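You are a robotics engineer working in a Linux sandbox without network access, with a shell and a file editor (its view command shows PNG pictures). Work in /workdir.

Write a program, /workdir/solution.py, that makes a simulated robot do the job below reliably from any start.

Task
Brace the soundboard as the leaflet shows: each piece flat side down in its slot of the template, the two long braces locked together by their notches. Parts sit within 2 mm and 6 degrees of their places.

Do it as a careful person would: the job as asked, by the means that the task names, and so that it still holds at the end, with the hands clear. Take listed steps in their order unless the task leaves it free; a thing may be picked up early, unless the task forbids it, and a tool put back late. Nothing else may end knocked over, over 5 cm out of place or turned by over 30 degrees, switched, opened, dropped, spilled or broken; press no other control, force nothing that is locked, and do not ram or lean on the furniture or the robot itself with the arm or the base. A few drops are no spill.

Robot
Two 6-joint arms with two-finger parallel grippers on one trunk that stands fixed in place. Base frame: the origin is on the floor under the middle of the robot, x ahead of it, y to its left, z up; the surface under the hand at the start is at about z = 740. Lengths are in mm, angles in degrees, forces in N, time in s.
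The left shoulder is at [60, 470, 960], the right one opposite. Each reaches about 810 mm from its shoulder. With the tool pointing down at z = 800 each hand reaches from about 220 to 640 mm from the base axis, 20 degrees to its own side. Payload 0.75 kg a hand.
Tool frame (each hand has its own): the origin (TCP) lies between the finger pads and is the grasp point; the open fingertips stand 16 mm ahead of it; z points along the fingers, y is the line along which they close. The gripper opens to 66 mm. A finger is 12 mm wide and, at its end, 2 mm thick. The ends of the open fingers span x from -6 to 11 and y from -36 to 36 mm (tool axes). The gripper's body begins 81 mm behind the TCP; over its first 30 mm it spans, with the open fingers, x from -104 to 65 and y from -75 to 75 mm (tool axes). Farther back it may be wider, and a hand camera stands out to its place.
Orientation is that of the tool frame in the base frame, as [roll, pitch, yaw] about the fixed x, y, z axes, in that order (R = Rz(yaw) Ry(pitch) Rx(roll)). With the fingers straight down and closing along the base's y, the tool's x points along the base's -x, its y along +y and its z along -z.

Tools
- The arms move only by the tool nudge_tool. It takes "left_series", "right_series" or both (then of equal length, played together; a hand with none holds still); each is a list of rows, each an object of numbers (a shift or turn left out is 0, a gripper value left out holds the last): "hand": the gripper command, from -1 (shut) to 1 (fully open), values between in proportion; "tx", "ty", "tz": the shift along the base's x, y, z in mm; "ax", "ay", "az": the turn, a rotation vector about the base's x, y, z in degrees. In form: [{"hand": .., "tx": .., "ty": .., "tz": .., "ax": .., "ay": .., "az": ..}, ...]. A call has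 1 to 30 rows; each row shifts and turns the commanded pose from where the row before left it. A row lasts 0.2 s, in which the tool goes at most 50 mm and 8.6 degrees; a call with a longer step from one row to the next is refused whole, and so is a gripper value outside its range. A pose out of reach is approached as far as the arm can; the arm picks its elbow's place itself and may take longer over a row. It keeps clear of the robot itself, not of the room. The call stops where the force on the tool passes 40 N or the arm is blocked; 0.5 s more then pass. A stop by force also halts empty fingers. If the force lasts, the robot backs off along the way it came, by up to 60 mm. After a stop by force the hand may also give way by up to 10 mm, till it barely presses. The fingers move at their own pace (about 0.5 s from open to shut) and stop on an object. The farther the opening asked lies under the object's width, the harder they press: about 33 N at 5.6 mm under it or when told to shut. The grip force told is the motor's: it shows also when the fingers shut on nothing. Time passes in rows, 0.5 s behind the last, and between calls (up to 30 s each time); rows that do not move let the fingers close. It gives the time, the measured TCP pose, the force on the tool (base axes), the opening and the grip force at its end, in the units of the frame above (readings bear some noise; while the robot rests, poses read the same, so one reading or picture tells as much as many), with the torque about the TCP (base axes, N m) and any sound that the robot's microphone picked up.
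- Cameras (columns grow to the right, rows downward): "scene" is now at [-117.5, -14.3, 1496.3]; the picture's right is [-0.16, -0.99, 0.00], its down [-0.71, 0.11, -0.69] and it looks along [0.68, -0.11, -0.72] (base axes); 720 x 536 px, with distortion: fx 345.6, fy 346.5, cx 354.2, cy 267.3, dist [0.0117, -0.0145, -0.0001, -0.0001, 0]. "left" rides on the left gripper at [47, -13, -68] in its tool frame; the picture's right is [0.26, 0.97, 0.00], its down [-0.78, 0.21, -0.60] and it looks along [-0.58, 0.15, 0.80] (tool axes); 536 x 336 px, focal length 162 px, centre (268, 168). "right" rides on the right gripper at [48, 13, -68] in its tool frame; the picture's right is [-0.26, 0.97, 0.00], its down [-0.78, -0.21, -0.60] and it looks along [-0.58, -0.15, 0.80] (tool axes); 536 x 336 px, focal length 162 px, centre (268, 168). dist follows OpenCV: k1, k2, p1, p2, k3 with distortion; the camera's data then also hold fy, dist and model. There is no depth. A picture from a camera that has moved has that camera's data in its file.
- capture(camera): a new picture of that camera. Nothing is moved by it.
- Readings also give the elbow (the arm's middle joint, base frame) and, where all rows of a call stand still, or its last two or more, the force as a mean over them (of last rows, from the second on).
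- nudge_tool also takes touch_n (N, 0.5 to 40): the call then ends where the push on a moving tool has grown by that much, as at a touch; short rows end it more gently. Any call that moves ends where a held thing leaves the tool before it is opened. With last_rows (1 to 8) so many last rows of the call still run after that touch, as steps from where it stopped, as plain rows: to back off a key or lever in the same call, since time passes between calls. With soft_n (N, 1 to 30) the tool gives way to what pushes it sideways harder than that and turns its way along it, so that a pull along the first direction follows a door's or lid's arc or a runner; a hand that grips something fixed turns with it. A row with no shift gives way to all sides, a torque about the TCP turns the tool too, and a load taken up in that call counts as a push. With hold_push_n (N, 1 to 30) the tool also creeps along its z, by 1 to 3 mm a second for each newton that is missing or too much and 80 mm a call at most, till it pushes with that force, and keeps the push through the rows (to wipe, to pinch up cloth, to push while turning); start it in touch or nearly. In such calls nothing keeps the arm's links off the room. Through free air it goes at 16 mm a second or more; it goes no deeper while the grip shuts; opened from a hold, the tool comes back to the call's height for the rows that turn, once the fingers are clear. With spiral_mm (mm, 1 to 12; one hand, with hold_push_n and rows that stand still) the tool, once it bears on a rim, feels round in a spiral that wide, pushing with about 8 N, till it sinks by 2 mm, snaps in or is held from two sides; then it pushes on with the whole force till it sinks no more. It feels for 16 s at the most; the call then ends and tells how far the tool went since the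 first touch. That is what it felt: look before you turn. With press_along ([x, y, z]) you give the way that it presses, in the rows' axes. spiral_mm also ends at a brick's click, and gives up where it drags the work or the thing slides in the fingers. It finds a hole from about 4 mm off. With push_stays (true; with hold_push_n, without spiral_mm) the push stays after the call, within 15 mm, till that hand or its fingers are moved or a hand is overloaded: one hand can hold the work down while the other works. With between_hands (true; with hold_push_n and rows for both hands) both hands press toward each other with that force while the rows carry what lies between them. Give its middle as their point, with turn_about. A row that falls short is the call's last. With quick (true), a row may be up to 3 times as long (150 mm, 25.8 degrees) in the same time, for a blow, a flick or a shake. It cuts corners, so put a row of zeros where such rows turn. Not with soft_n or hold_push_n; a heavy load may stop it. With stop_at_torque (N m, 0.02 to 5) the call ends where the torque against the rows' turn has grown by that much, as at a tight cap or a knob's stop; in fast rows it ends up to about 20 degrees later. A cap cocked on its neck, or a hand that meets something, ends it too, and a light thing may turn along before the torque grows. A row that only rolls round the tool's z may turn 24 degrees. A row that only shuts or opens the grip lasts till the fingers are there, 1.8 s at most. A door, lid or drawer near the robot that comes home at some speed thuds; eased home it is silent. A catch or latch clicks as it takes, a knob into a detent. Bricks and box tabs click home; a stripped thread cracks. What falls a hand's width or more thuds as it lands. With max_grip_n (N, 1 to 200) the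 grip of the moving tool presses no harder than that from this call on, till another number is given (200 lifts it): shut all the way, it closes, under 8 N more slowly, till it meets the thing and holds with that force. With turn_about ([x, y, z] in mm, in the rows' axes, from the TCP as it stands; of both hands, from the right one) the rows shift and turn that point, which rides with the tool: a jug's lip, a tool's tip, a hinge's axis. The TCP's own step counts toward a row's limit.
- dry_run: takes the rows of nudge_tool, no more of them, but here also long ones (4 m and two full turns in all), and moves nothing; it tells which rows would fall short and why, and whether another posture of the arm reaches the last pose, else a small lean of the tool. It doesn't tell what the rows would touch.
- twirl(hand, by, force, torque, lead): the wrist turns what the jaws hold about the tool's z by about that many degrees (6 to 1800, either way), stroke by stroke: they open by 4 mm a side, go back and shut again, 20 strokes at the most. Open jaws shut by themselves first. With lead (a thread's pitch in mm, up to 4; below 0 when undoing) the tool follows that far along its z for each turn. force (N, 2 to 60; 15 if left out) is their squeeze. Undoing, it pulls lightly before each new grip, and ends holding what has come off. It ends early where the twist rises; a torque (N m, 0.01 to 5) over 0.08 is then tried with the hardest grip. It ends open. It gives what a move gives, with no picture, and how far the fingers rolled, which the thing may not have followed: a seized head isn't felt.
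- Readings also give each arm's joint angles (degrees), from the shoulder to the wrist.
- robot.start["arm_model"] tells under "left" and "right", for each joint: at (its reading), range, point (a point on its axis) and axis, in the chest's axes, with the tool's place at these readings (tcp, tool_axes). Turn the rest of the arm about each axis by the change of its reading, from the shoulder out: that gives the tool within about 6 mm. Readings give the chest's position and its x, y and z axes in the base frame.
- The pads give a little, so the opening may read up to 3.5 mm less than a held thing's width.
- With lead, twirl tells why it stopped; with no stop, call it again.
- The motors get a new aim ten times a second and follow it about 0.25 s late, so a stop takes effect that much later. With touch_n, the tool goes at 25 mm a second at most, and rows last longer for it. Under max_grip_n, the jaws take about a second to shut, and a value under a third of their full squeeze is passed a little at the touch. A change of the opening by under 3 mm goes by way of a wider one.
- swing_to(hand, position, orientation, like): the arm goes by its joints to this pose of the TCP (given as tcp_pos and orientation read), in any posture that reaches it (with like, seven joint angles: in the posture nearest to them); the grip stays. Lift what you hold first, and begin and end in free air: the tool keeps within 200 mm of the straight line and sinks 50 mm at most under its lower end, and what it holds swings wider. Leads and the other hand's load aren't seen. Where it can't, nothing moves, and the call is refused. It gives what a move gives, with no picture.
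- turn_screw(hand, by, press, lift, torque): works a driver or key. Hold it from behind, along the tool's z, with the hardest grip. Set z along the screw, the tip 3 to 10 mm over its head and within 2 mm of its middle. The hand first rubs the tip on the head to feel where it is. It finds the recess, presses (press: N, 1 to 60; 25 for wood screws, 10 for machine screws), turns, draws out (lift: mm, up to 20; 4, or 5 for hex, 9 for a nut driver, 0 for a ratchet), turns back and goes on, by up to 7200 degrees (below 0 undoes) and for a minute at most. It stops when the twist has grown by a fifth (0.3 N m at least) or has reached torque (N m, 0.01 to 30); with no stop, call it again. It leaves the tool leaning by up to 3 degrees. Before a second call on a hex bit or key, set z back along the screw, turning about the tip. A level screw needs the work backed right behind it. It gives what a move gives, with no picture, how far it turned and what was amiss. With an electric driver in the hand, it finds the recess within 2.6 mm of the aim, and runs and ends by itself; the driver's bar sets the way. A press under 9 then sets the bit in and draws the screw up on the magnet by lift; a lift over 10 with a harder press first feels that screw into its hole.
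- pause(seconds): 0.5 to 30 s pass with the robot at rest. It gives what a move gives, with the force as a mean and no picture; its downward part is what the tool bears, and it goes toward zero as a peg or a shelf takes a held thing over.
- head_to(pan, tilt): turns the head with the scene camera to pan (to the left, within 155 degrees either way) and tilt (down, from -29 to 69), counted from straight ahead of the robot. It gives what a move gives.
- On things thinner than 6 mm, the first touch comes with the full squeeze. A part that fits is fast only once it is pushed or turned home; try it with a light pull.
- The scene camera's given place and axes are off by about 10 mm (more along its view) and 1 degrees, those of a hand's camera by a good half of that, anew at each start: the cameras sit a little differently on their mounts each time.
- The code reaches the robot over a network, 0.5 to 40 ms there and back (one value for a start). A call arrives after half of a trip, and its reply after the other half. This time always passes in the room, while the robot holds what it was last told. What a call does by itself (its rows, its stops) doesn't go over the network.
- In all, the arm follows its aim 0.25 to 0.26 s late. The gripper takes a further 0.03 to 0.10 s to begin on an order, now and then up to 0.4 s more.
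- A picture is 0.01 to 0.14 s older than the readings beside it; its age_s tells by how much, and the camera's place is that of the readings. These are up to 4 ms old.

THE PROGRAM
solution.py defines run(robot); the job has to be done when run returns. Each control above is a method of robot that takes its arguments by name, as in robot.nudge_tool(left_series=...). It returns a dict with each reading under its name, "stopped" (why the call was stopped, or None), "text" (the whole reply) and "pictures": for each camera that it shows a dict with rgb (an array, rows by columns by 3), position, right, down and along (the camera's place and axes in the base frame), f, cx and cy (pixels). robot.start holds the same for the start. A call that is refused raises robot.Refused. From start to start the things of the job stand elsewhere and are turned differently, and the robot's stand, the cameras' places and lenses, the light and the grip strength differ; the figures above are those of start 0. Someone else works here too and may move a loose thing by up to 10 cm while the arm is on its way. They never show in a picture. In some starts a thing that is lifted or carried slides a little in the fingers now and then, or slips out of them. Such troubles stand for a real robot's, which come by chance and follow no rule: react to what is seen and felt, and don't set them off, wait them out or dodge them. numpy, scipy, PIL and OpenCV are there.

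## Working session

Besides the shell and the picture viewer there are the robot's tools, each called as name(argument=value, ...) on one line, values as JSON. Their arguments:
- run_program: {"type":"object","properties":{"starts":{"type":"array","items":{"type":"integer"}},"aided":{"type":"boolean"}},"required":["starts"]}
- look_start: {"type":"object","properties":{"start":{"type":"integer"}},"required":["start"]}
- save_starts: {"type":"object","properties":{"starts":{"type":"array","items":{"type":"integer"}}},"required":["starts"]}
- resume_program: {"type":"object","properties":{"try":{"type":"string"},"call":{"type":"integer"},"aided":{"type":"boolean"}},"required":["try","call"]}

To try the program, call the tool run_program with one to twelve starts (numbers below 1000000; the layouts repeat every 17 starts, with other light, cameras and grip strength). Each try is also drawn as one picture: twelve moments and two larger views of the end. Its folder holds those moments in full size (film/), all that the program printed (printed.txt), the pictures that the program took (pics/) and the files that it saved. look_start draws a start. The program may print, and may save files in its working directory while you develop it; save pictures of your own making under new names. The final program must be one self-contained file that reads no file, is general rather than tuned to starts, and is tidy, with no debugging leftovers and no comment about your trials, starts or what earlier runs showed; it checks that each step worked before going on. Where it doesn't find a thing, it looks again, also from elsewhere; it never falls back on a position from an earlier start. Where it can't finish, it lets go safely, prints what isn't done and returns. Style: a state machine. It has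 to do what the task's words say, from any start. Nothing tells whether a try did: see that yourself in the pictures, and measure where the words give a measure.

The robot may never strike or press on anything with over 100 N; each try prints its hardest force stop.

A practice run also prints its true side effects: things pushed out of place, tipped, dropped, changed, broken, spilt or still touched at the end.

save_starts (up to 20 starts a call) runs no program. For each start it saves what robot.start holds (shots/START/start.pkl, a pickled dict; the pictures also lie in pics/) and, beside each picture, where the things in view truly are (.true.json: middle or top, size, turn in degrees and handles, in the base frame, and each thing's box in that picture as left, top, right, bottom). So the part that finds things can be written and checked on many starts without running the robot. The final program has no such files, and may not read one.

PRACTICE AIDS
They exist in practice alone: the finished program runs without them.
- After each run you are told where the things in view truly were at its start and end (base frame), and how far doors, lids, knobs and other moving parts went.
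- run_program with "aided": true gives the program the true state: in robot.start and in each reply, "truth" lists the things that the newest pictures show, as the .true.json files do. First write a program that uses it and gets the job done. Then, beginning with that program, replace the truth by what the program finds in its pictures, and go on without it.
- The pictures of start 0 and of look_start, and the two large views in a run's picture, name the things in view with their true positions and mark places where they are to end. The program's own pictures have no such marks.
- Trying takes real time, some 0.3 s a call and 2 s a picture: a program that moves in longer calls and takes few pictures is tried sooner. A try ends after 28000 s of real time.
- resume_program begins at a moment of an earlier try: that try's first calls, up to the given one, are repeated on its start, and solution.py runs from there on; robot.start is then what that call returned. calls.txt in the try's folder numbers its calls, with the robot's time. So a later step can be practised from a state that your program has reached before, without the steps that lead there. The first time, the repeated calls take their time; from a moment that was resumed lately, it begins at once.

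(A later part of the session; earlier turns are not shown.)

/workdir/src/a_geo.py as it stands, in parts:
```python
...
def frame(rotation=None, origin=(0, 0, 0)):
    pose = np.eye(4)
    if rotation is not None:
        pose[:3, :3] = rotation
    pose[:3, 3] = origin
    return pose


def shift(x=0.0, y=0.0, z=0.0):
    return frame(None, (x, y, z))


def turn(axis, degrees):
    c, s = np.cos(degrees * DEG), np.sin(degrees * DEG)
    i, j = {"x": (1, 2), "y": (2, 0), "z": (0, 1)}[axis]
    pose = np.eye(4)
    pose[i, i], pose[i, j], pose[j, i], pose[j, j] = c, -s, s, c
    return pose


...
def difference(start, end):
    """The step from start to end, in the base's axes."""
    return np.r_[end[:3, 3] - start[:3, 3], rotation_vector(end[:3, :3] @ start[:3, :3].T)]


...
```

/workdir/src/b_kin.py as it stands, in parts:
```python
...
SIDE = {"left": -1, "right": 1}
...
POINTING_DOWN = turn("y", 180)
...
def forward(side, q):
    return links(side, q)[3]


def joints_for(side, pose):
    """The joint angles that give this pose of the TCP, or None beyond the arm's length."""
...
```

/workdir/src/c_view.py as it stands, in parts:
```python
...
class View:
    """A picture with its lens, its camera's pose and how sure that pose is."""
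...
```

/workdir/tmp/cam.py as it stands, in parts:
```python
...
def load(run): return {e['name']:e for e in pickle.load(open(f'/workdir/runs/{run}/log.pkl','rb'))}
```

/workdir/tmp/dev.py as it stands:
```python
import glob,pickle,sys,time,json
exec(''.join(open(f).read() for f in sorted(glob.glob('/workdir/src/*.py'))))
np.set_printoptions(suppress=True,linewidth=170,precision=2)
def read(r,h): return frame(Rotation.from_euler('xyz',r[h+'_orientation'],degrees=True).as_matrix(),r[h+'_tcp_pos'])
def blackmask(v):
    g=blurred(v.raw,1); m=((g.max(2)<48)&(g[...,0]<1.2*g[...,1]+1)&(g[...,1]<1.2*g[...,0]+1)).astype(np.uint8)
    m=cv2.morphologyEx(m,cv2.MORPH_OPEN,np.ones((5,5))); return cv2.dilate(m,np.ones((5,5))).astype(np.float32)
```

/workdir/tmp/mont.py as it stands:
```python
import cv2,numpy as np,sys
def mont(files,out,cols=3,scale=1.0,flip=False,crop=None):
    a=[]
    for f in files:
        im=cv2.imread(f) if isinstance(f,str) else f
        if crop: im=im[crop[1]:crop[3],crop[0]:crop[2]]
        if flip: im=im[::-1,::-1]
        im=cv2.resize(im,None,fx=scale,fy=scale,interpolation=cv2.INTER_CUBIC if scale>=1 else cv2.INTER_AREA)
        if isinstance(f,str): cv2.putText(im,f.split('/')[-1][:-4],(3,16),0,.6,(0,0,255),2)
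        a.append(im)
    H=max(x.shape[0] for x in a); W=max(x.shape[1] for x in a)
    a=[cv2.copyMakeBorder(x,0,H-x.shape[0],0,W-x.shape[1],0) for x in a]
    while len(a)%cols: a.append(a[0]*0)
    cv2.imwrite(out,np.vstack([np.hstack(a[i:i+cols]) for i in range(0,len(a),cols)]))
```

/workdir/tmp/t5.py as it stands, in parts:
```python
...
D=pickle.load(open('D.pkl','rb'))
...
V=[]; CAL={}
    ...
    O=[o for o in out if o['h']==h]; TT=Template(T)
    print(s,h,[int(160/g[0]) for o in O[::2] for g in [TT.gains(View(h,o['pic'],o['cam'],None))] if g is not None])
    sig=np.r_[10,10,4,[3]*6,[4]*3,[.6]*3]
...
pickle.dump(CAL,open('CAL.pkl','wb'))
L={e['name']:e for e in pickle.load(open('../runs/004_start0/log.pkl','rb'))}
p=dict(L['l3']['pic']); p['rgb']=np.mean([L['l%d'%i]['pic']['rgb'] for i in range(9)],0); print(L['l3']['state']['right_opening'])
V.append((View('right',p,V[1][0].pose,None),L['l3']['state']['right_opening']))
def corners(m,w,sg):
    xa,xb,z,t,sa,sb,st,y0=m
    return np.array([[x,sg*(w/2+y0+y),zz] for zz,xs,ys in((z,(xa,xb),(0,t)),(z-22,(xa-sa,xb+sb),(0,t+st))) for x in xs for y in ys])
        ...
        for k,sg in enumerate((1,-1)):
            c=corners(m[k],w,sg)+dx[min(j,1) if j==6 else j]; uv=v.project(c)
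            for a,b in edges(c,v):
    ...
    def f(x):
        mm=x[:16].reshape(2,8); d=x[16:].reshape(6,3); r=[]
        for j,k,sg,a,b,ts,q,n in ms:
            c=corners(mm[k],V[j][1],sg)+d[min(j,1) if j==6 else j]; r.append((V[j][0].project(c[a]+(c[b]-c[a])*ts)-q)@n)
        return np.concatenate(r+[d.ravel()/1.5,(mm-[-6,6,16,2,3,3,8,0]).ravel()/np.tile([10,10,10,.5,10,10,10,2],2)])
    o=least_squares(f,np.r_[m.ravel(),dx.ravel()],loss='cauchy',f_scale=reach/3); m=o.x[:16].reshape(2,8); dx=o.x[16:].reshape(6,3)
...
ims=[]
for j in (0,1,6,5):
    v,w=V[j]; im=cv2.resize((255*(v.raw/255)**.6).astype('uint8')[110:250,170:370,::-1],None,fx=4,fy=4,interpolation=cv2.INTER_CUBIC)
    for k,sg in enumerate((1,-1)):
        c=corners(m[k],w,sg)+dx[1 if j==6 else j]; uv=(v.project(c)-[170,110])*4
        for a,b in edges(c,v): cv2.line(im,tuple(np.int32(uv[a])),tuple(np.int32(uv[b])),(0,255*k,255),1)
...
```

View /workdir/tmp/v.png

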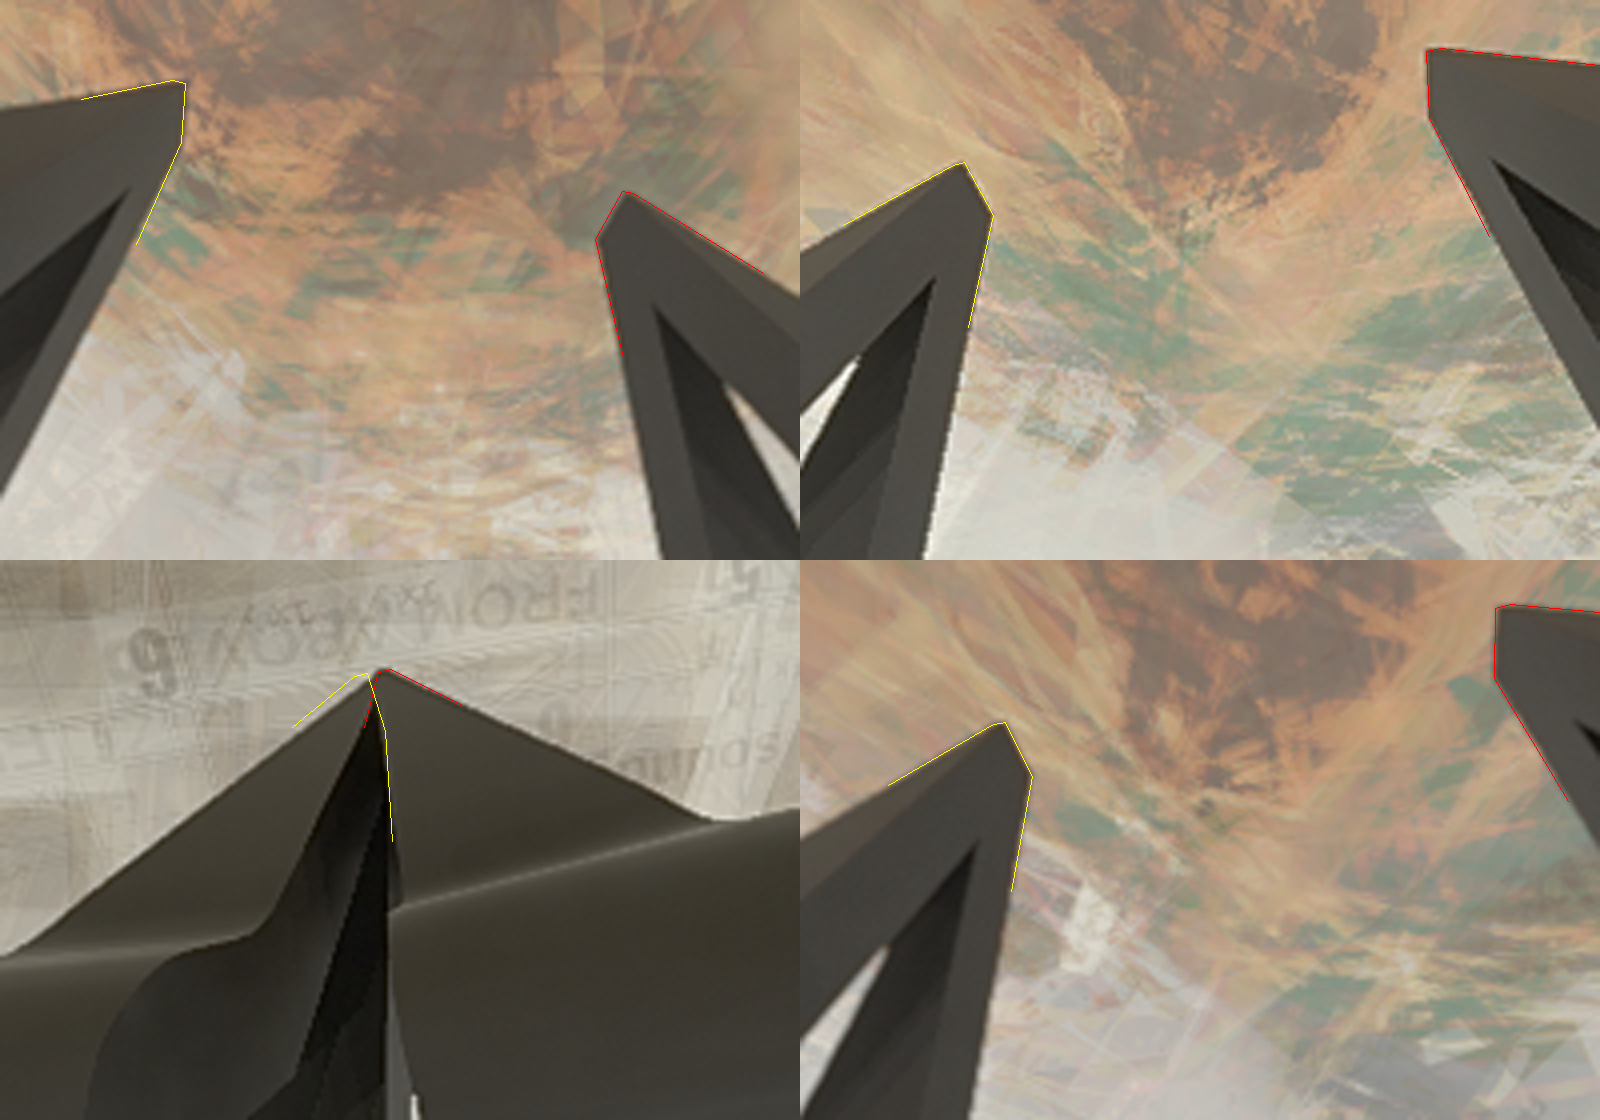

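```bash
cd /workdir; cat src/a_geo.py src/b_kin.py > solution.py; cat >> solution.py <<'E'
import pickle
def read(r,h): return frame(Rotation.from_euler('xyz',r[h+'_orientation'],degrees=True).as_matrix(),r[h+'_tcp_pos'])
def run(robot):
    log=[]; C={}
    def swing(h,P):
        q=joints_for(h,P)
        r=robot.swing_to(hand=h,position=P[:3,3].tolist(),orientation=Rotation.from_matrix(P[:3,:3]).as_euler('xyz',degrees=True).tolist(),like=np.insert(q,2,0).tolist()); C[h]=P
    def go(h,q1,tag,n=1,idle=0,**k):
        q0=joints_for(h,C[h]); rows=[]
        for i in range(1,n+1):
            P=forward(h,q0+(q1-q0)*(i/n)); rows.append(dict(zip(['tx','ty','tz','ax','ay','az'],difference(C[h],P).tolist()),**k)); C[h]=P
        r=robot.nudge_tool(**{h+'_series':rows+[{'tx':0}]*idle})
        log.append(dict(tag=tag,h=h,qc=q1,state={k:v for k,v in r.items() if k not in('pictures','truth','text')}))
    def cap(c): 
        r=robot.capture(camera=c); log.append(dict(tag='pic',h=c,pic=r['pictures'][c],state=log[-1]['state'] if log else None))
    for h in SIDE:
        swing(h,shift(400,-400*SIDE[h],1000)@turn('y',-60)@POINTING_DOWN)
        for g in (1,.4,-.2,-.7,-1,1):
            go(h,joints_for(h,C[h]),'open',idle=3,hand=g); cap(h)
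    h='right'; swing(h,shift(480,-200,830)@POINTING_DOWN); q=joints_for(h,C[h])
    for j in range(6):
        e=np.eye(6)[j]; q=q-2*e; go(h,q,'pre',n=2); q=q+2*e; go(h,q,'j%d'%j,n=3,idle=1)
        for i in range(14): q=q+.1*e; go(h,q,'j%d'%j)
        for i in range(16): q=q-(.15 if j in(1,2) else .1)*e; go(h,q,'j%d'%j)
    pickle.dump(log,open('log.pkl','wb'))
E
```

```text
(no output)
```

run_program(starts=[0])

```text
start 0: the program ran to its end; ended at 169 s after 219 calls; force stops 0; side effects: none; picture: runs/007_start0/film.png
truly, at the start (base frame, mm): notched long brace middle [539.0, 185.0, 748.0], turned -7.0 degrees; lapped long brace middle [576.0, 250.0, 748.0], turned 177.0 degrees; thick cross bar middle [444.0, -362.0, 748.0], turned -4.0 degrees; long tone bar middle [509.0, 359.0, 746.0], turned -13.0 degrees; short tone bar middle [390.0, 303.0, 746.0], turned 2.0 degrees; finger brace middle [667.0, -399.0, 745.0], turned 130.0 degrees; finger brace middle [588.0, -372.0, 745.0], turned -75.0 degrees; finger brace middle [525.0, -488.0, 745.0], turned -170.0 degrees; finger brace middle [630.0, -508.0, 745.0], turned 44.0 degrees; bridge plate middle [452.0, -444.0, 748.0], turned -99.0 degrees; flat neck brace middle [381.0, -496.0, 757.0], turned -16.0 degrees; ribbed rest middle [390.0, -466.0, 747.0], turned -106.0 degrees
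truly, at the end (base frame, mm): notched long brace middle [539.0, 185.0, 748.0], turned -7.0 degrees; lapped long brace middle [576.0, 250.0, 748.0], turned 177.0 degrees; thick cross bar middle [444.0, -362.0, 748.0], turned -4.0 degrees; long tone bar middle [509.0, 359.0, 746.0], turned -13.0 degrees; short tone bar middle [390.0, 303.0, 746.0], turned 2.0 degrees; finger brace middle [667.0, -399.0, 745.0], turned 130.0 degrees; finger brace middle [588.0, -372.0, 745.0], turned -75.0 degrees; finger brace middle [525.0, -488.0, 745.0], turned -170.0 degrees; finger brace middle [630.0, -508.0, 745.0], turned 44.0 degrees; bridge plate middle [452.0, -444.0, 748.0], turned -99.0 degrees; flat neck brace middle [381.0, -496.0, 757.0], turned -16.0 degrees; ribbed rest middle [390.0, -466.0, 747.0], turned -106.0 degrees; leaflet middle [829.0, -190.0, 873.0], turned -97.0 degrees; silver pickup middle [378.0, 718.0, 751.0], turned -90.0 degrees; wide pickup ring middle [490.0, 718.0, 743.0], turned -90.0 degrees
```

```bash
cd /workdir/tmp; cat > t6.py <<'E'
from dev import *
np.set_printoptions(linewidth=220)
L=pickle.load(open('../runs/007_start0/log.pkl','rb')); h='right'
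print([e['state'][e['h']+'_opening'] for e in L if e['tag']=='open'])
for j in range(6):
    E=[e for e in L if e['tag']=='j%d'%j]; Q=np.array([joints_for(h,read(e['state'],h)) for e in E]); QJ=np.array([np.delete(e['state'][h+'_joint angles'],2) for e in E])
    print(j,'ik',np.int32(np.round((Q[:,j]-Q[0,j])*100))); print('  rd',np.int32(np.round((QJ[:,j]-QJ[0,j])*100)),'others',np.ptp(QJ,axis=0))
E
python3 t6.py | tr -s ' '
```

```text
[66.2, 46.0, 25.8, 9.9, 0.1, 66.2, 65.9, 46.2, 26.1, 10.1, 0.0, 66.0]
0 ik [ 0 0 0 16 31 33 48 48 52 90 93 100 101 107 125 127 127 127 127 127 126 117 109 100 87 76 61 49 49 37 27]
 rd [ 0 0 0 20 40 40 60 60 60 100 100 110 110 110 130 130 130 130 130 130 130 120 120 110 90 80 70 60 60 40 30] others [1.3 0.1 0.1 0.4 0.7 0.4]
1 ik [ 0 2 14 22 20 33 34 45 53 71 77 81 76 123 124 137 141 143 143 142 146 143 144 144 143 106 104 105 89 72 49]
 rd [ 0 0 0 10 20 20 20 40 50 60 70 70 70 120 120 140 140 140 140 140 140 140 140 130 130 100 100 100 80 60 40] others [0.1 1.4 0.2 0.2 1. 0. ]
2 ik [ 0 22 52 55 60 64 92 126 129 129 127 168 172 183 183 181 174 181 172 177 173 131 128 133 110 99 62 59 37 26 7]
 rd [ 0 30 50 60 60 60 100 130 130 130 130 170 170 180 180 180 180 180 180 180 170 140 130 130 110 100 60 60 50 40 10] others [0.1 0.4 1.8 0.3 0.7 0.1]
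3 ik [ 0 0 0 -6 3 75 68 68 68 68 78 78 102 137 146 140 140 124 115 115 100 100 75 75 59 53 53 38 38 19 19]
 rd [ 0 0 0 0 0 70 70 70 70 70 70 70 100 140 140 140 140 120 120 120 90 90 70 70 50 50 50 30 30 20 20] others [0. 0.2 0.3 1.4 0.5 0.1]
4 ik [ 0 -10 -10 3 20 26 20 35 33 43 41 69 67 107 107 104 104 117 114 118 46 47 47 48 48 51 20 20 18 21 -14]
 rd [ 0 0 0 0 30 30 30 40 40 40 40 70 70 110 110 110 110 110 120 120 50 50 50 50 50 50 10 10 10 20 -20] others [0. 0.1 0.1 0.1 1.4 0. ]
5 ik [ 0 -1 -1 0 -1 90 89 89 99 99 97 92 92 92 122 156 166 171 171 141 141 142 141 109 92 82 83 76 76 62 62]
 rd [ 0 0 0 0 0 80 90 90 90 90 90 90 90 90 120 150 160 160 160 140 140 140 140 110 90 80 80 80 80 60 60] others [0. 0. 0.3 0.3 0.7 1.6]
```

```bash
cd /workdir/tmp; cat > t6.py <<'E'
from dev import *
np.set_printoptions(linewidth=220)
L=pickle.load(open('../runs/007_start0/log.pkl','rb')); h='right'
for j in (0,1,2,5):
    E=[e for e in L if e['tag']=='j%d'%j]; QJ=np.array([np.delete(e['state'][h+'_joint angles'],2)-e['qc'] for e in E])
    for k in (j,3,4): print(j,k,np.int32(np.round(QJ[:,k]*10)))
print(np.diff([e['state']['clock'] for e in E]))
E
python3 t6.py | tr -s ' '
```

```text
0 0 [-2 -3 -4 -3 -2 -3 -2 -3 -4 -1 -2 -2 -3 -4 -3 -2 -1 0 1 2 3 3 4 4 3 3 3 3 4 3 3]
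0 3 [-2 -2 -2 -2 -2 -1 0 2 2 0 0 0 0 0 0 0 0 0 0 0 0 0 0 0 0 0 0 0 0 0 0]
0 4 [ 4 4 2 2 -1 -1 -1 0 0 -1 -3 -3 -3 -3 3 3 2 2 2 2 2 1 1 1 1 1 1 1 1 0 0]
1 1 [ 8 7 6 6 6 5 4 5 5 5 5 4 3 7 6 10 11 13 14 16 17 19 20 21 22 21 22 24 23 23 22]
1 3 [ 0 0 0 0 0 0 0 0 0 0 0 0 0 0 0 0 0 0 1 1 1 1 0 -1 -1 0 0 0 1 1 0]
1 4 [ 2 2 2 0 -2 -1 -1 -1 -2 -2 -2 -4 -6 -1 -1 1 4 -2 -2 0 1 1 -1 -1 0 -2 -2 0 -1 -1 0]
2 2 [-1 1 2 2 1 0 3 5 4 3 2 5 4 4 3 5 6 8 9 11 11 10 10 12 11 12 9 11 11 12 10]
2 3 [ 0 1 1 1 -1 -1 -1 -1 -1 -1 -1 -1 -1 -1 -1 -1 -2 -2 -2 -2 -2 -2 -1 -1 0 0 0 0 0 1 1]
2 4 [-2 -2 -4 -4 -3 -3 -4 -7 0 -3 -4 -7 -7 -2 -2 -1 -3 -3 -7 -7 -5 -2 -4 -4 -3 -3 -4 -4 -3 -4 -4]
5 5 [-1 -2 -3 -4 -5 2 2 1 0 -1 -2 -3 -4 -5 -3 1 3 4 5 4 5 6 7 5 4 4 5 6 7 6 7]
5 3 [-1 -1 -1 -1 -1 -3 -3 -3 -3 -3 -1 0 0 0 0 -2 -2 -2 -2 -2 -2 -2 -2 -2 -2 -2 -2 -2 -1 -1 -1]
5 4 [-3 -3 -3 -3 -3 -3 -3 -3 -4 -4 -5 -5 -5 -5 -2 -3 -3 -3 -3 -2 -2 0 0 -7 -6 -6 -5 -5 -5 -2 -2]
[0.7 0.7 0.8 0.7 0.7 0.7 0.7 0.7 0.7 0.8 0.7 0.7 0.7 0.7 0.7 0.7 0.7 0.7 0.8 0.7 0.7 0.7 0.7 0.7 0.7 0.7 0.8 0.7 0.7 0.7]
```

```bash
cd /workdir; cat src/a_geo.py src/b_kin.py > solution.py; cat >> solution.py <<'E'
def read(r,h): return frame(Rotation.from_euler('xyz',r[h+'_orientation'],degrees=True).as_matrix(),r[h+'_tcp_pos'])
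def run(robot):
    h='right'; P=shift(480,-200,830)@POINTING_DOWN; q=joints_for(h,P); np.set_printoptions(precision=2,suppress=True,linewidth=200)
    robot.swing_to(hand=h,position=P[:3,3].tolist(),orientation=[180,0,180],like=np.insert(q,2,0).tolist())
    robot.pause(seconds=10)
    def t(name,f,n=12,show=False,**k):
        Q=[];X=[]
        for i in range(n):
            r=robot.nudge_tool(right_series=f(1-2*(i%2)),**k); Q.append(np.delete(r[h+'_joint angles'],2)); X.append(difference(P,read(r,h)))
        print(name,'dq',np.diff(Q,axis=0).std(0),'dx',np.diff(X,axis=0).std(0))
        if show: print(np.array(X)[:,:3].T.round(1))
    t('zero',lambda s:[{'tx':0}])
    t('tx.01',lambda s:[{'tx':.01*s}])
    t('az.01',lambda s:[{'az':.01*s}])
    t('tx.3',lambda s:[{'tx':.3*s}])
    t('az.1',lambda s:[{'az':.1*s}])
    t('az.1 idle',lambda s:[{'az':.1*s}]+[{'tx':0}]*3)
    t('tx2 back',lambda s:[{'tx':2},{'tx':-2}])
    t('az2 back',lambda s:[{'az':2},{'az':-2}])
    t('ay.1',lambda s:[{'ay':.1*s}])
    t('ty.5',lambda s:[{'ty':.5}],n=24,show=True)
    t('tz-.5',lambda s:[{'tz':-.5}],n=34,show=True)
E
```

```text
(no output)
```

run_program(starts=[0])

```text
start 0: the program ran to its end; ended at 142 s after 168 calls; force stops 0; side effects: none; picture: runs/008_start0/film.png
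truly, at the start (base frame, mm): notched long brace middle [539.0, 185.0, 748.0], turned -7.0 degrees; lapped long brace middle [576.0, 250.0, 748.0], turned 177.0 degrees; thick cross bar middle [444.0, -362.0, 748.0], turned -4.0 degrees; long tone bar middle [509.0, 359.0, 746.0], turned -13.0 degrees; short tone bar middle [390.0, 303.0, 746.0], turned 2.0 degrees; finger brace middle [667.0, -399.0, 745.0], turned 130.0 degrees; finger brace middle [588.0, -372.0, 745.0], turned -75.0 degrees; finger brace middle [525.0, -488.0, 745.0], turned -170.0 degrees; finger brace middle [630.0, -508.0, 745.0], turned 44.0 degrees; bridge plate middle [452.0, -444.0, 748.0], turned -99.0 degrees; flat neck brace middle [381.0, -496.0, 757.0], turned -16.0 degrees; ribbed rest middle [390.0, -466.0, 747.0], turned -106.0 degrees
truly, at the end (base frame, mm): notched long brace middle [539.0, 185.0, 748.0], turned -7.0 degrees; lapped long brace middle [576.0, 250.0, 748.0], turned 177.0 degrees; thick cross bar middle [444.0, -362.0, 748.0], turned -4.0 degrees; long tone bar middle [509.0, 359.0, 746.0], turned -13.0 degrees; short tone bar middle [390.0, 303.0, 746.0], turned 2.0 degrees; finger brace middle [667.0, -399.0, 745.0], turned 130.0 degrees; finger brace middle [588.0, -372.0, 745.0], turned -75.0 degrees; finger brace middle [525.0, -488.0, 745.0], turned -170.0 degrees; finger brace middle [630.0, -508.0, 745.0], turned 44.0 degrees; bridge plate middle [452.0, -444.0, 748.0], turned -99.0 degrees; flat neck brace middle [381.0, -496.0, 757.0], turned -16.0 degrees; ribbed rest middle [390.0, -466.0, 747.0], turned -106.0 degrees; leaflet middle [829.0, -190.0, 873.0], turned -97.0 degrees
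zero dq [0.   0.03 0.03 0.   0.   0.  ] dx [0.04 0.05 0.04 0.   0.   0.  ]
tx.01 dq [0.   0.   0.03 0.   0.   0.  ] dx [0.04 0.09 0.04 0.   0.   0.  ]
az.01 dq [0.   0.03 0.   0.   0.   0.03] dx [0.03 0.04 0.04 0.   0.   0.03]
tx.3 dq [0.   0.   0.03 0.   0.   0.  ] dx [0.12 0.07 0.1  0.   0.   0.  ]
az.1 dq [0.   0.03 0.   0.   0.04 0.  ] dx [0.04 0.03 0.04 0.   0.   0.  ]
az.1 idle dq [0.   0.03 0.03 0.   0.   0.  ] dx [0.06 0.04 0.09 0.   0.   0.  ]
tx2 back dq [0.   0.   0.   0.   0.04 0.03] dx [0.07 0.07 0.05 0.03 0.06 0.  ]
az2 back dq [0.   0.   0.04 0.03 0.19 0.09] dx [0.51 0.35 0.14 0.07 0.14 0.08]
ay.1 dq [0.   0.   0.   0.   0.03 0.03] dx [0.04 0.04 0.03 0.   0.   0.03]
ty.5 dq [0.06 0.05 0.1  0.   0.06 0.05] dx [0.12 0.49 0.3  0.05 0.06 0.05]
[[ -4.4  -4.3  -4.3  -4.5  -4.4  -4.3  -4.2  -4.2  -4.4  -4.3  -4.2  -4.2  -4.1  -4.   -3.8  -3.9  -3.8  -3.6  -3.8  -3.7  -3.7  -3.7  -3.8  -3.9]
 [ -3.1  -3.1  -3.1  -3.2  -3.1  -2.7  -2.6  -2.5  -1.6  -1.5  -0.5  -0.3   0.6   0.8   2.2   2.3   2.4   3.5   3.3   3.4   4.6   4.7   4.8   6.1]
 [-10.7 -10.7 -10.7 -10.6 -10.6 -10.1 -10.1 -10.   -9.3  -9.2  -8.8  -8.8  -8.2  -8.2  -8.   -8.5  -8.5  -8.3  -8.8  -8.8  -8.9  -8.9  -9.4  -9.5]]
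tz-.5 dq [0.02 0.05 0.02 0.   0.06 0.02] dx [0.16 0.15 0.37 0.05 0.04 0.02]
[[ -3.8  -4.   -4.   -4.   -3.5  -3.5  -3.5  -3.   -3.   -3.2  -3.2  -3.   -3.   -2.9  -2.6  -2.6  -2.6  -2.7  -2.6  -2.6  -2.3  -2.3  -2.1  -1.9  -2.   -2.1  -2.   -2.1  -1.9  -1.9  -1.9  -1.8
   -1.6  -1.6]
 [  6.2   6.4   6.5   6.7   7.    7.1   7.2   7.6   7.6   7.6   7.6   7.7   7.7   7.8   8.2   8.2   8.2   8.4   8.6   8.6   8.9   8.7   9.    9.2   9.2   8.9   9.    9.    9.2   9.2   9.2   9.3
    9.5   9.5]
 [ -9.4 -10.2 -10.2 -10.5 -10.7 -11.2 -11.4 -11.4 -11.5 -12.  -12.2 -13.2 -13.3 -14.3 -14.4 -15.  -15.5 -15.6 -16.  -16.  -16.1 -16.2 -17.  -17.1 -17.3 -18.7 -18.9 -19.8 -20.7 -20.8 -21.8 -21.9
  -22.1 -22.3]]
```

```bash
cd /workdir
cd tmp; python3 - <<'E'
s=open('t5.py').read()
s=s.replace("    print(s,h,[int","    #print(s,h,[int")
a=s.index("L={e['name']"); b=s.index("def corners")
s=s[:a]+"""J=list(range(6))
for e in pickle.load(open('../runs/007_start0/log.pkl','rb')):
    if e['tag']=='pic' and e['state'][e['h']+'_opening']>5:
        j=int(e['h']=='right'); V.append((View(e['h'],e['pic'],V[j][0].pose,None),e['state'][e['h']+'_opening'])); J.append(j)
"""+s[b:]
s=s.replace("min(j,1) if j==6 else j","J[j]").replace("1 if j==6 else j","J[j]").replace("z-22","z-15").replace("3,3,8,0","3,3,5,0")
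s=s.replace("d.ravel()/1.5,","d.ravel()/1.5,(mm[0]-mm[1])*float(sys.argv[1]),")
s=s.replace("for j in (0,1,6,5)","for j in (6,9,12,14)")
open('t5.py','w').write(s)
E
python3 t5.py 0.1; python3 t5.py 30
```

```text
[[-2.11  7.75 17.14  1.94  2.54  3.06  6.12  0.16]
 [-1.75  8.07 17.07  1.84  2.38  3.42  5.62  0.5 ]] [ 0.27 -0.38 -0.41 -0.24  0.41  0.51  0.19 -0.1   0.69 -0.09  0.12 -0.17  0.19 -0.34  0.04 -0.1   0.09 -0.41] 0.17621745462177382
[[-1.96  7.76 17.11  1.9   2.44  3.31  5.73  0.33]
 [-1.95  8.04 17.11  1.9   2.44  3.31  5.73  0.33]] [ 0.25 -0.61 -0.43 -0.2   0.18  0.49  0.17 -0.33  0.73 -0.05 -0.12 -0.2   0.14 -0.56  0.08 -0.09 -0.15 -0.41] 0.17317635383917263
```

View /workdir/tmp/v.png

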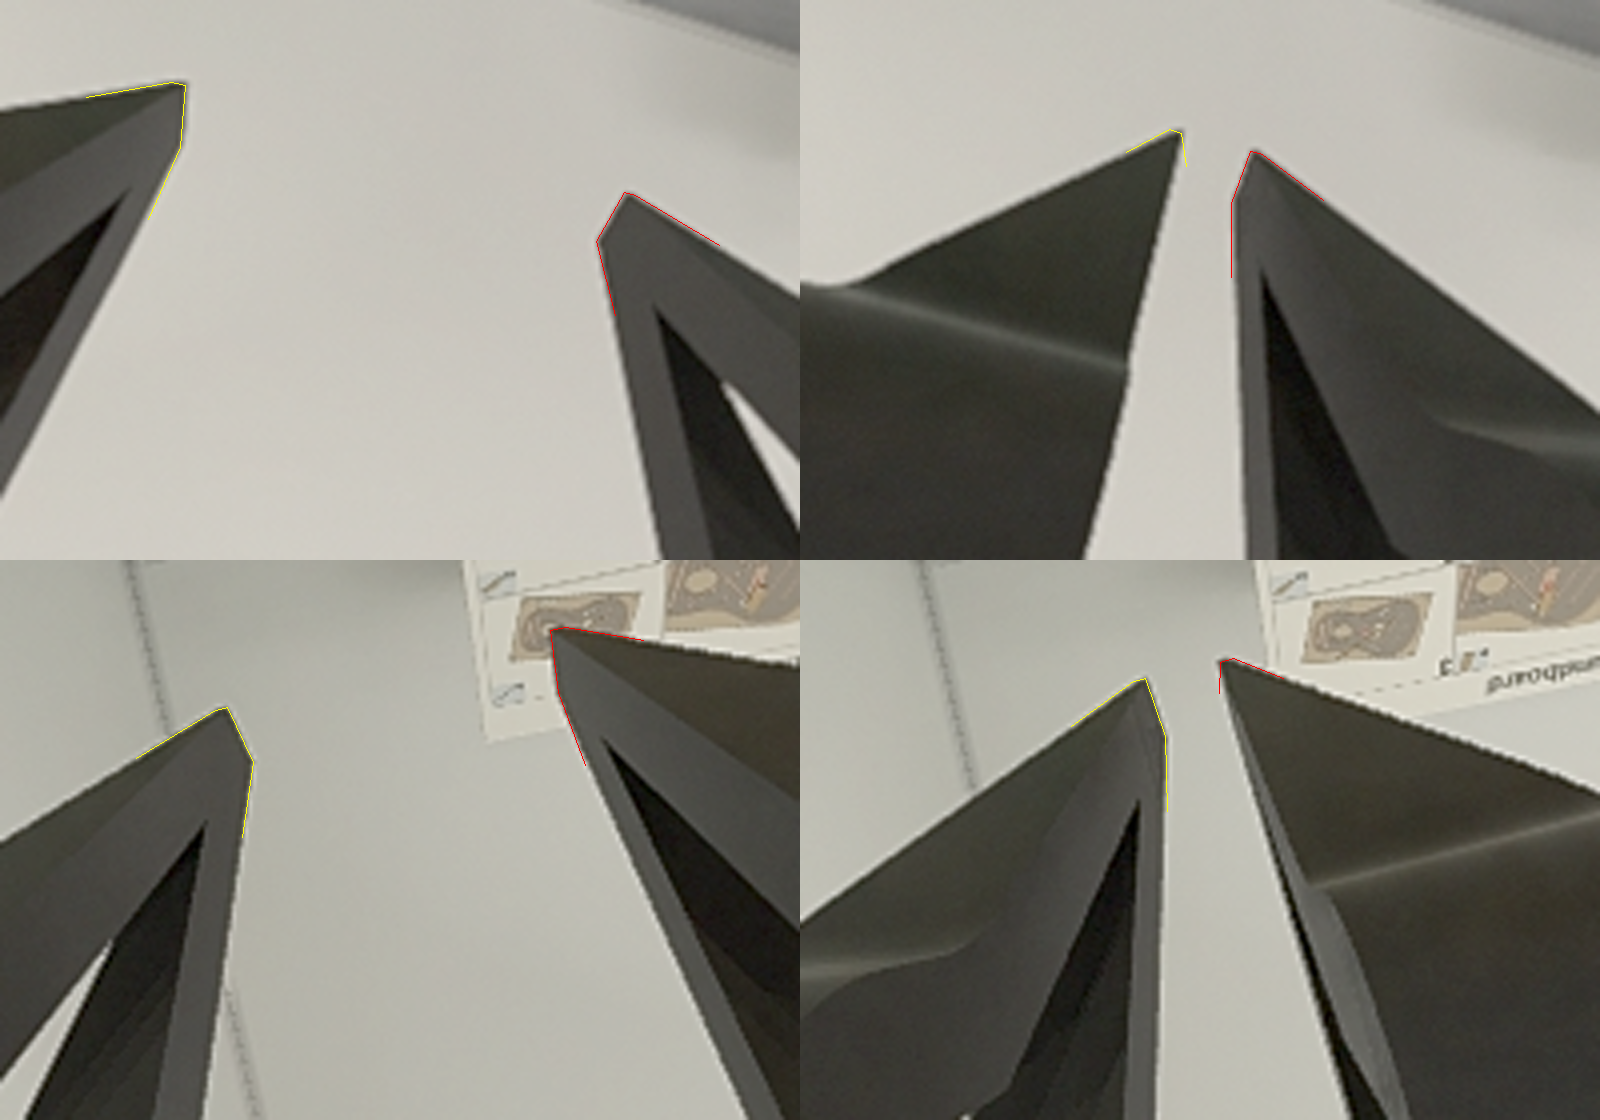

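```bash
cd /workdir && cat tmp/build.sh && cat src/a_geo.py src/b_kin.py
```

```text
cd /workdir; cat src/*.py > solution.py
import numpy as np
import cv2
from scipy import ndimage
from scipy.interpolate import CubicSpline
from scipy.spatial import ConvexHull
from scipy.spatial.transform import Rotation

DEG = np.pi / 180


# ----------------------------------------------------------------------------
# Rigid motions, as 4 x 4 matrices in mm
# ----------------------------------------------------------------------------

def frame(rotation=None, origin=(0, 0, 0)):
    pose = np.eye(4)
    if rotation is not None:
        pose[:3, :3] = rotation
    pose[:3, 3] = origin
    return pose


def shift(x=0.0, y=0.0, z=0.0):
    return frame(None, (x, y, z))


def turn(axis, degrees):
    c, s = np.cos(degrees * DEG), np.sin(degrees * DEG)
    i, j = {"x": (1, 2), "y": (2, 0), "z": (0, 1)}[axis]
    pose = np.eye(4)
    pose[i, i], pose[i, j], pose[j, i], pose[j, j] = c, -s, s, c
    return pose


def flat_pose(x, y, z, yaw):
    return shift(x, y, z) @ turn("z", yaw)


def inverse(pose):
    return frame(pose[:3, :3].T, -pose[:3, :3].T @ pose[:3, 3])


def apply(pose, points):
    return np.asarray(points) @ pose[:3, :3].T + pose[:3, 3]


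def twist(step):
    """The motion of a step: three shifts in mm and a rotation vector in degrees."""
    return frame(cv2.Rodrigues(np.asarray(step[3:], float) * DEG)[0], step[:3])


def twists(steps):
    poses = np.tile(np.eye(4), (len(steps), 1, 1))
    poses[:, :3, :3] = Rotation.from_rotvec(steps[:, 3:], degrees=True).as_matrix()
    poses[:, :3, 3] = steps[:, :3]
    return poses


def rotation_vector(matrix):
    return Rotation.from_matrix(matrix).as_rotvec(degrees=True)


def offset(start, end):
    """The step from start to end, in the axes of start."""
    motion = inverse(start) @ end
    return np.r_[motion[:3, 3], rotation_vector(motion[:3, :3])]


def difference(start, end):
    """The step from start to end, in the base's axes."""
    return np.r_[end[:3, 3] - start[:3, 3], rotation_vector(end[:3, :3] @ start[:3, :3].T)]


def moved(pose, step):
    """The pose after a step in the base's axes."""
    return frame(twist(step)[:3, :3] @ pose[:3, :3], pose[:3, 3] + step[:3])


def raised(pose, height):
    return shift(z=height) @ pose


def yaw_of(pose):
    return np.arctan2(pose[1, 0], pose[0, 0]) / DEG


def wrap(degrees, period=360):
    return (degrees + period / 2) % period - period / 2


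def norm(vector):
    return float(np.linalg.norm(vector))


def unit(vectors):
    return vectors / np.maximum(np.linalg.norm(vectors, axis=-1, keepdims=True), 1e-9)


# ----------------------------------------------------------------------------
# The arms' kinematics
# ----------------------------------------------------------------------------

SIDE = {"left": -1, "right": 1}
UPPER_ARM, ELBOW_OFFSET, FOREARM, HAND = 300.0, 60.0, 300.0, 200.0
JOINT_MIN = np.array([-175, -104, 2, -175, -105, -175.0])
JOINT_MAX = np.array([175, 70, 178, 175, 126, 175.0])
POINTING_DOWN = turn("y", 180)


def shoulder(side):
    return np.array([60.0, -470.0 * SIDE[side], 960.0])


def links(side, q):
    """The frames at the shoulder, the elbow, the wrist and the TCP."""
    sign = SIDE[side]
    upper = frame(None, shoulder(side)) @ turn("z", sign * q[0]) @ turn("y", q[1])
    elbow = upper @ shift(ELBOW_OFFSET, 0, UPPER_ARM) @ turn("y", q[2] - 90)
    wrist = elbow @ shift(FOREARM) @ turn("x", sign * q[3]) @ turn("y", q[4])
    return upper, elbow, wrist, wrist @ turn("x", sign * q[5]) @ shift(HAND) @ turn("y", 90)


def forward(side, q):
    return links(side, q)[3]


def joints_for(side, pose):
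    """The joint angles that give this pose of the TCP, or None beyond the arm's length."""
    sign = SIDE[side]
    wrist = pose[:3, 3] - HAND * pose[:3, 2] - shoulder(side)
    upper, bend = np.hypot(UPPER_ARM, ELBOW_OFFSET), np.arctan2(ELBOW_OFFSET, UPPER_ARM)
    cosine = (wrist @ wrist - upper ** 2 - FOREARM ** 2) / (2 * upper * FOREARM)
    if abs(cosine) >= 1:
        return None
    fold = np.arccos(cosine)
    lean = (np.arctan2(np.hypot(wrist[0], wrist[1]), wrist[2])
            - np.arctan2(FOREARM * np.sin(fold), upper + FOREARM * cosine))
    q = np.array([np.arctan2(wrist[1], wrist[0]), lean - bend, fold + bend]) / DEG
    rest = (turn("z", q[0]) @ turn("y", q[1] + q[2] - 90)).T[:3, :3] @ (pose @ turn("y", -90))[:3, :3]
    hand = np.array([np.arctan2(rest[1, 0], -rest[2, 0]), np.arccos(np.clip(rest[0, 0], -1, 1)),
                     np.arctan2(rest[0, 1], rest[0, 2])]) / DEG
    return np.r_[q, hand] * [sign, 1, 1, sign, 1, sign]
```

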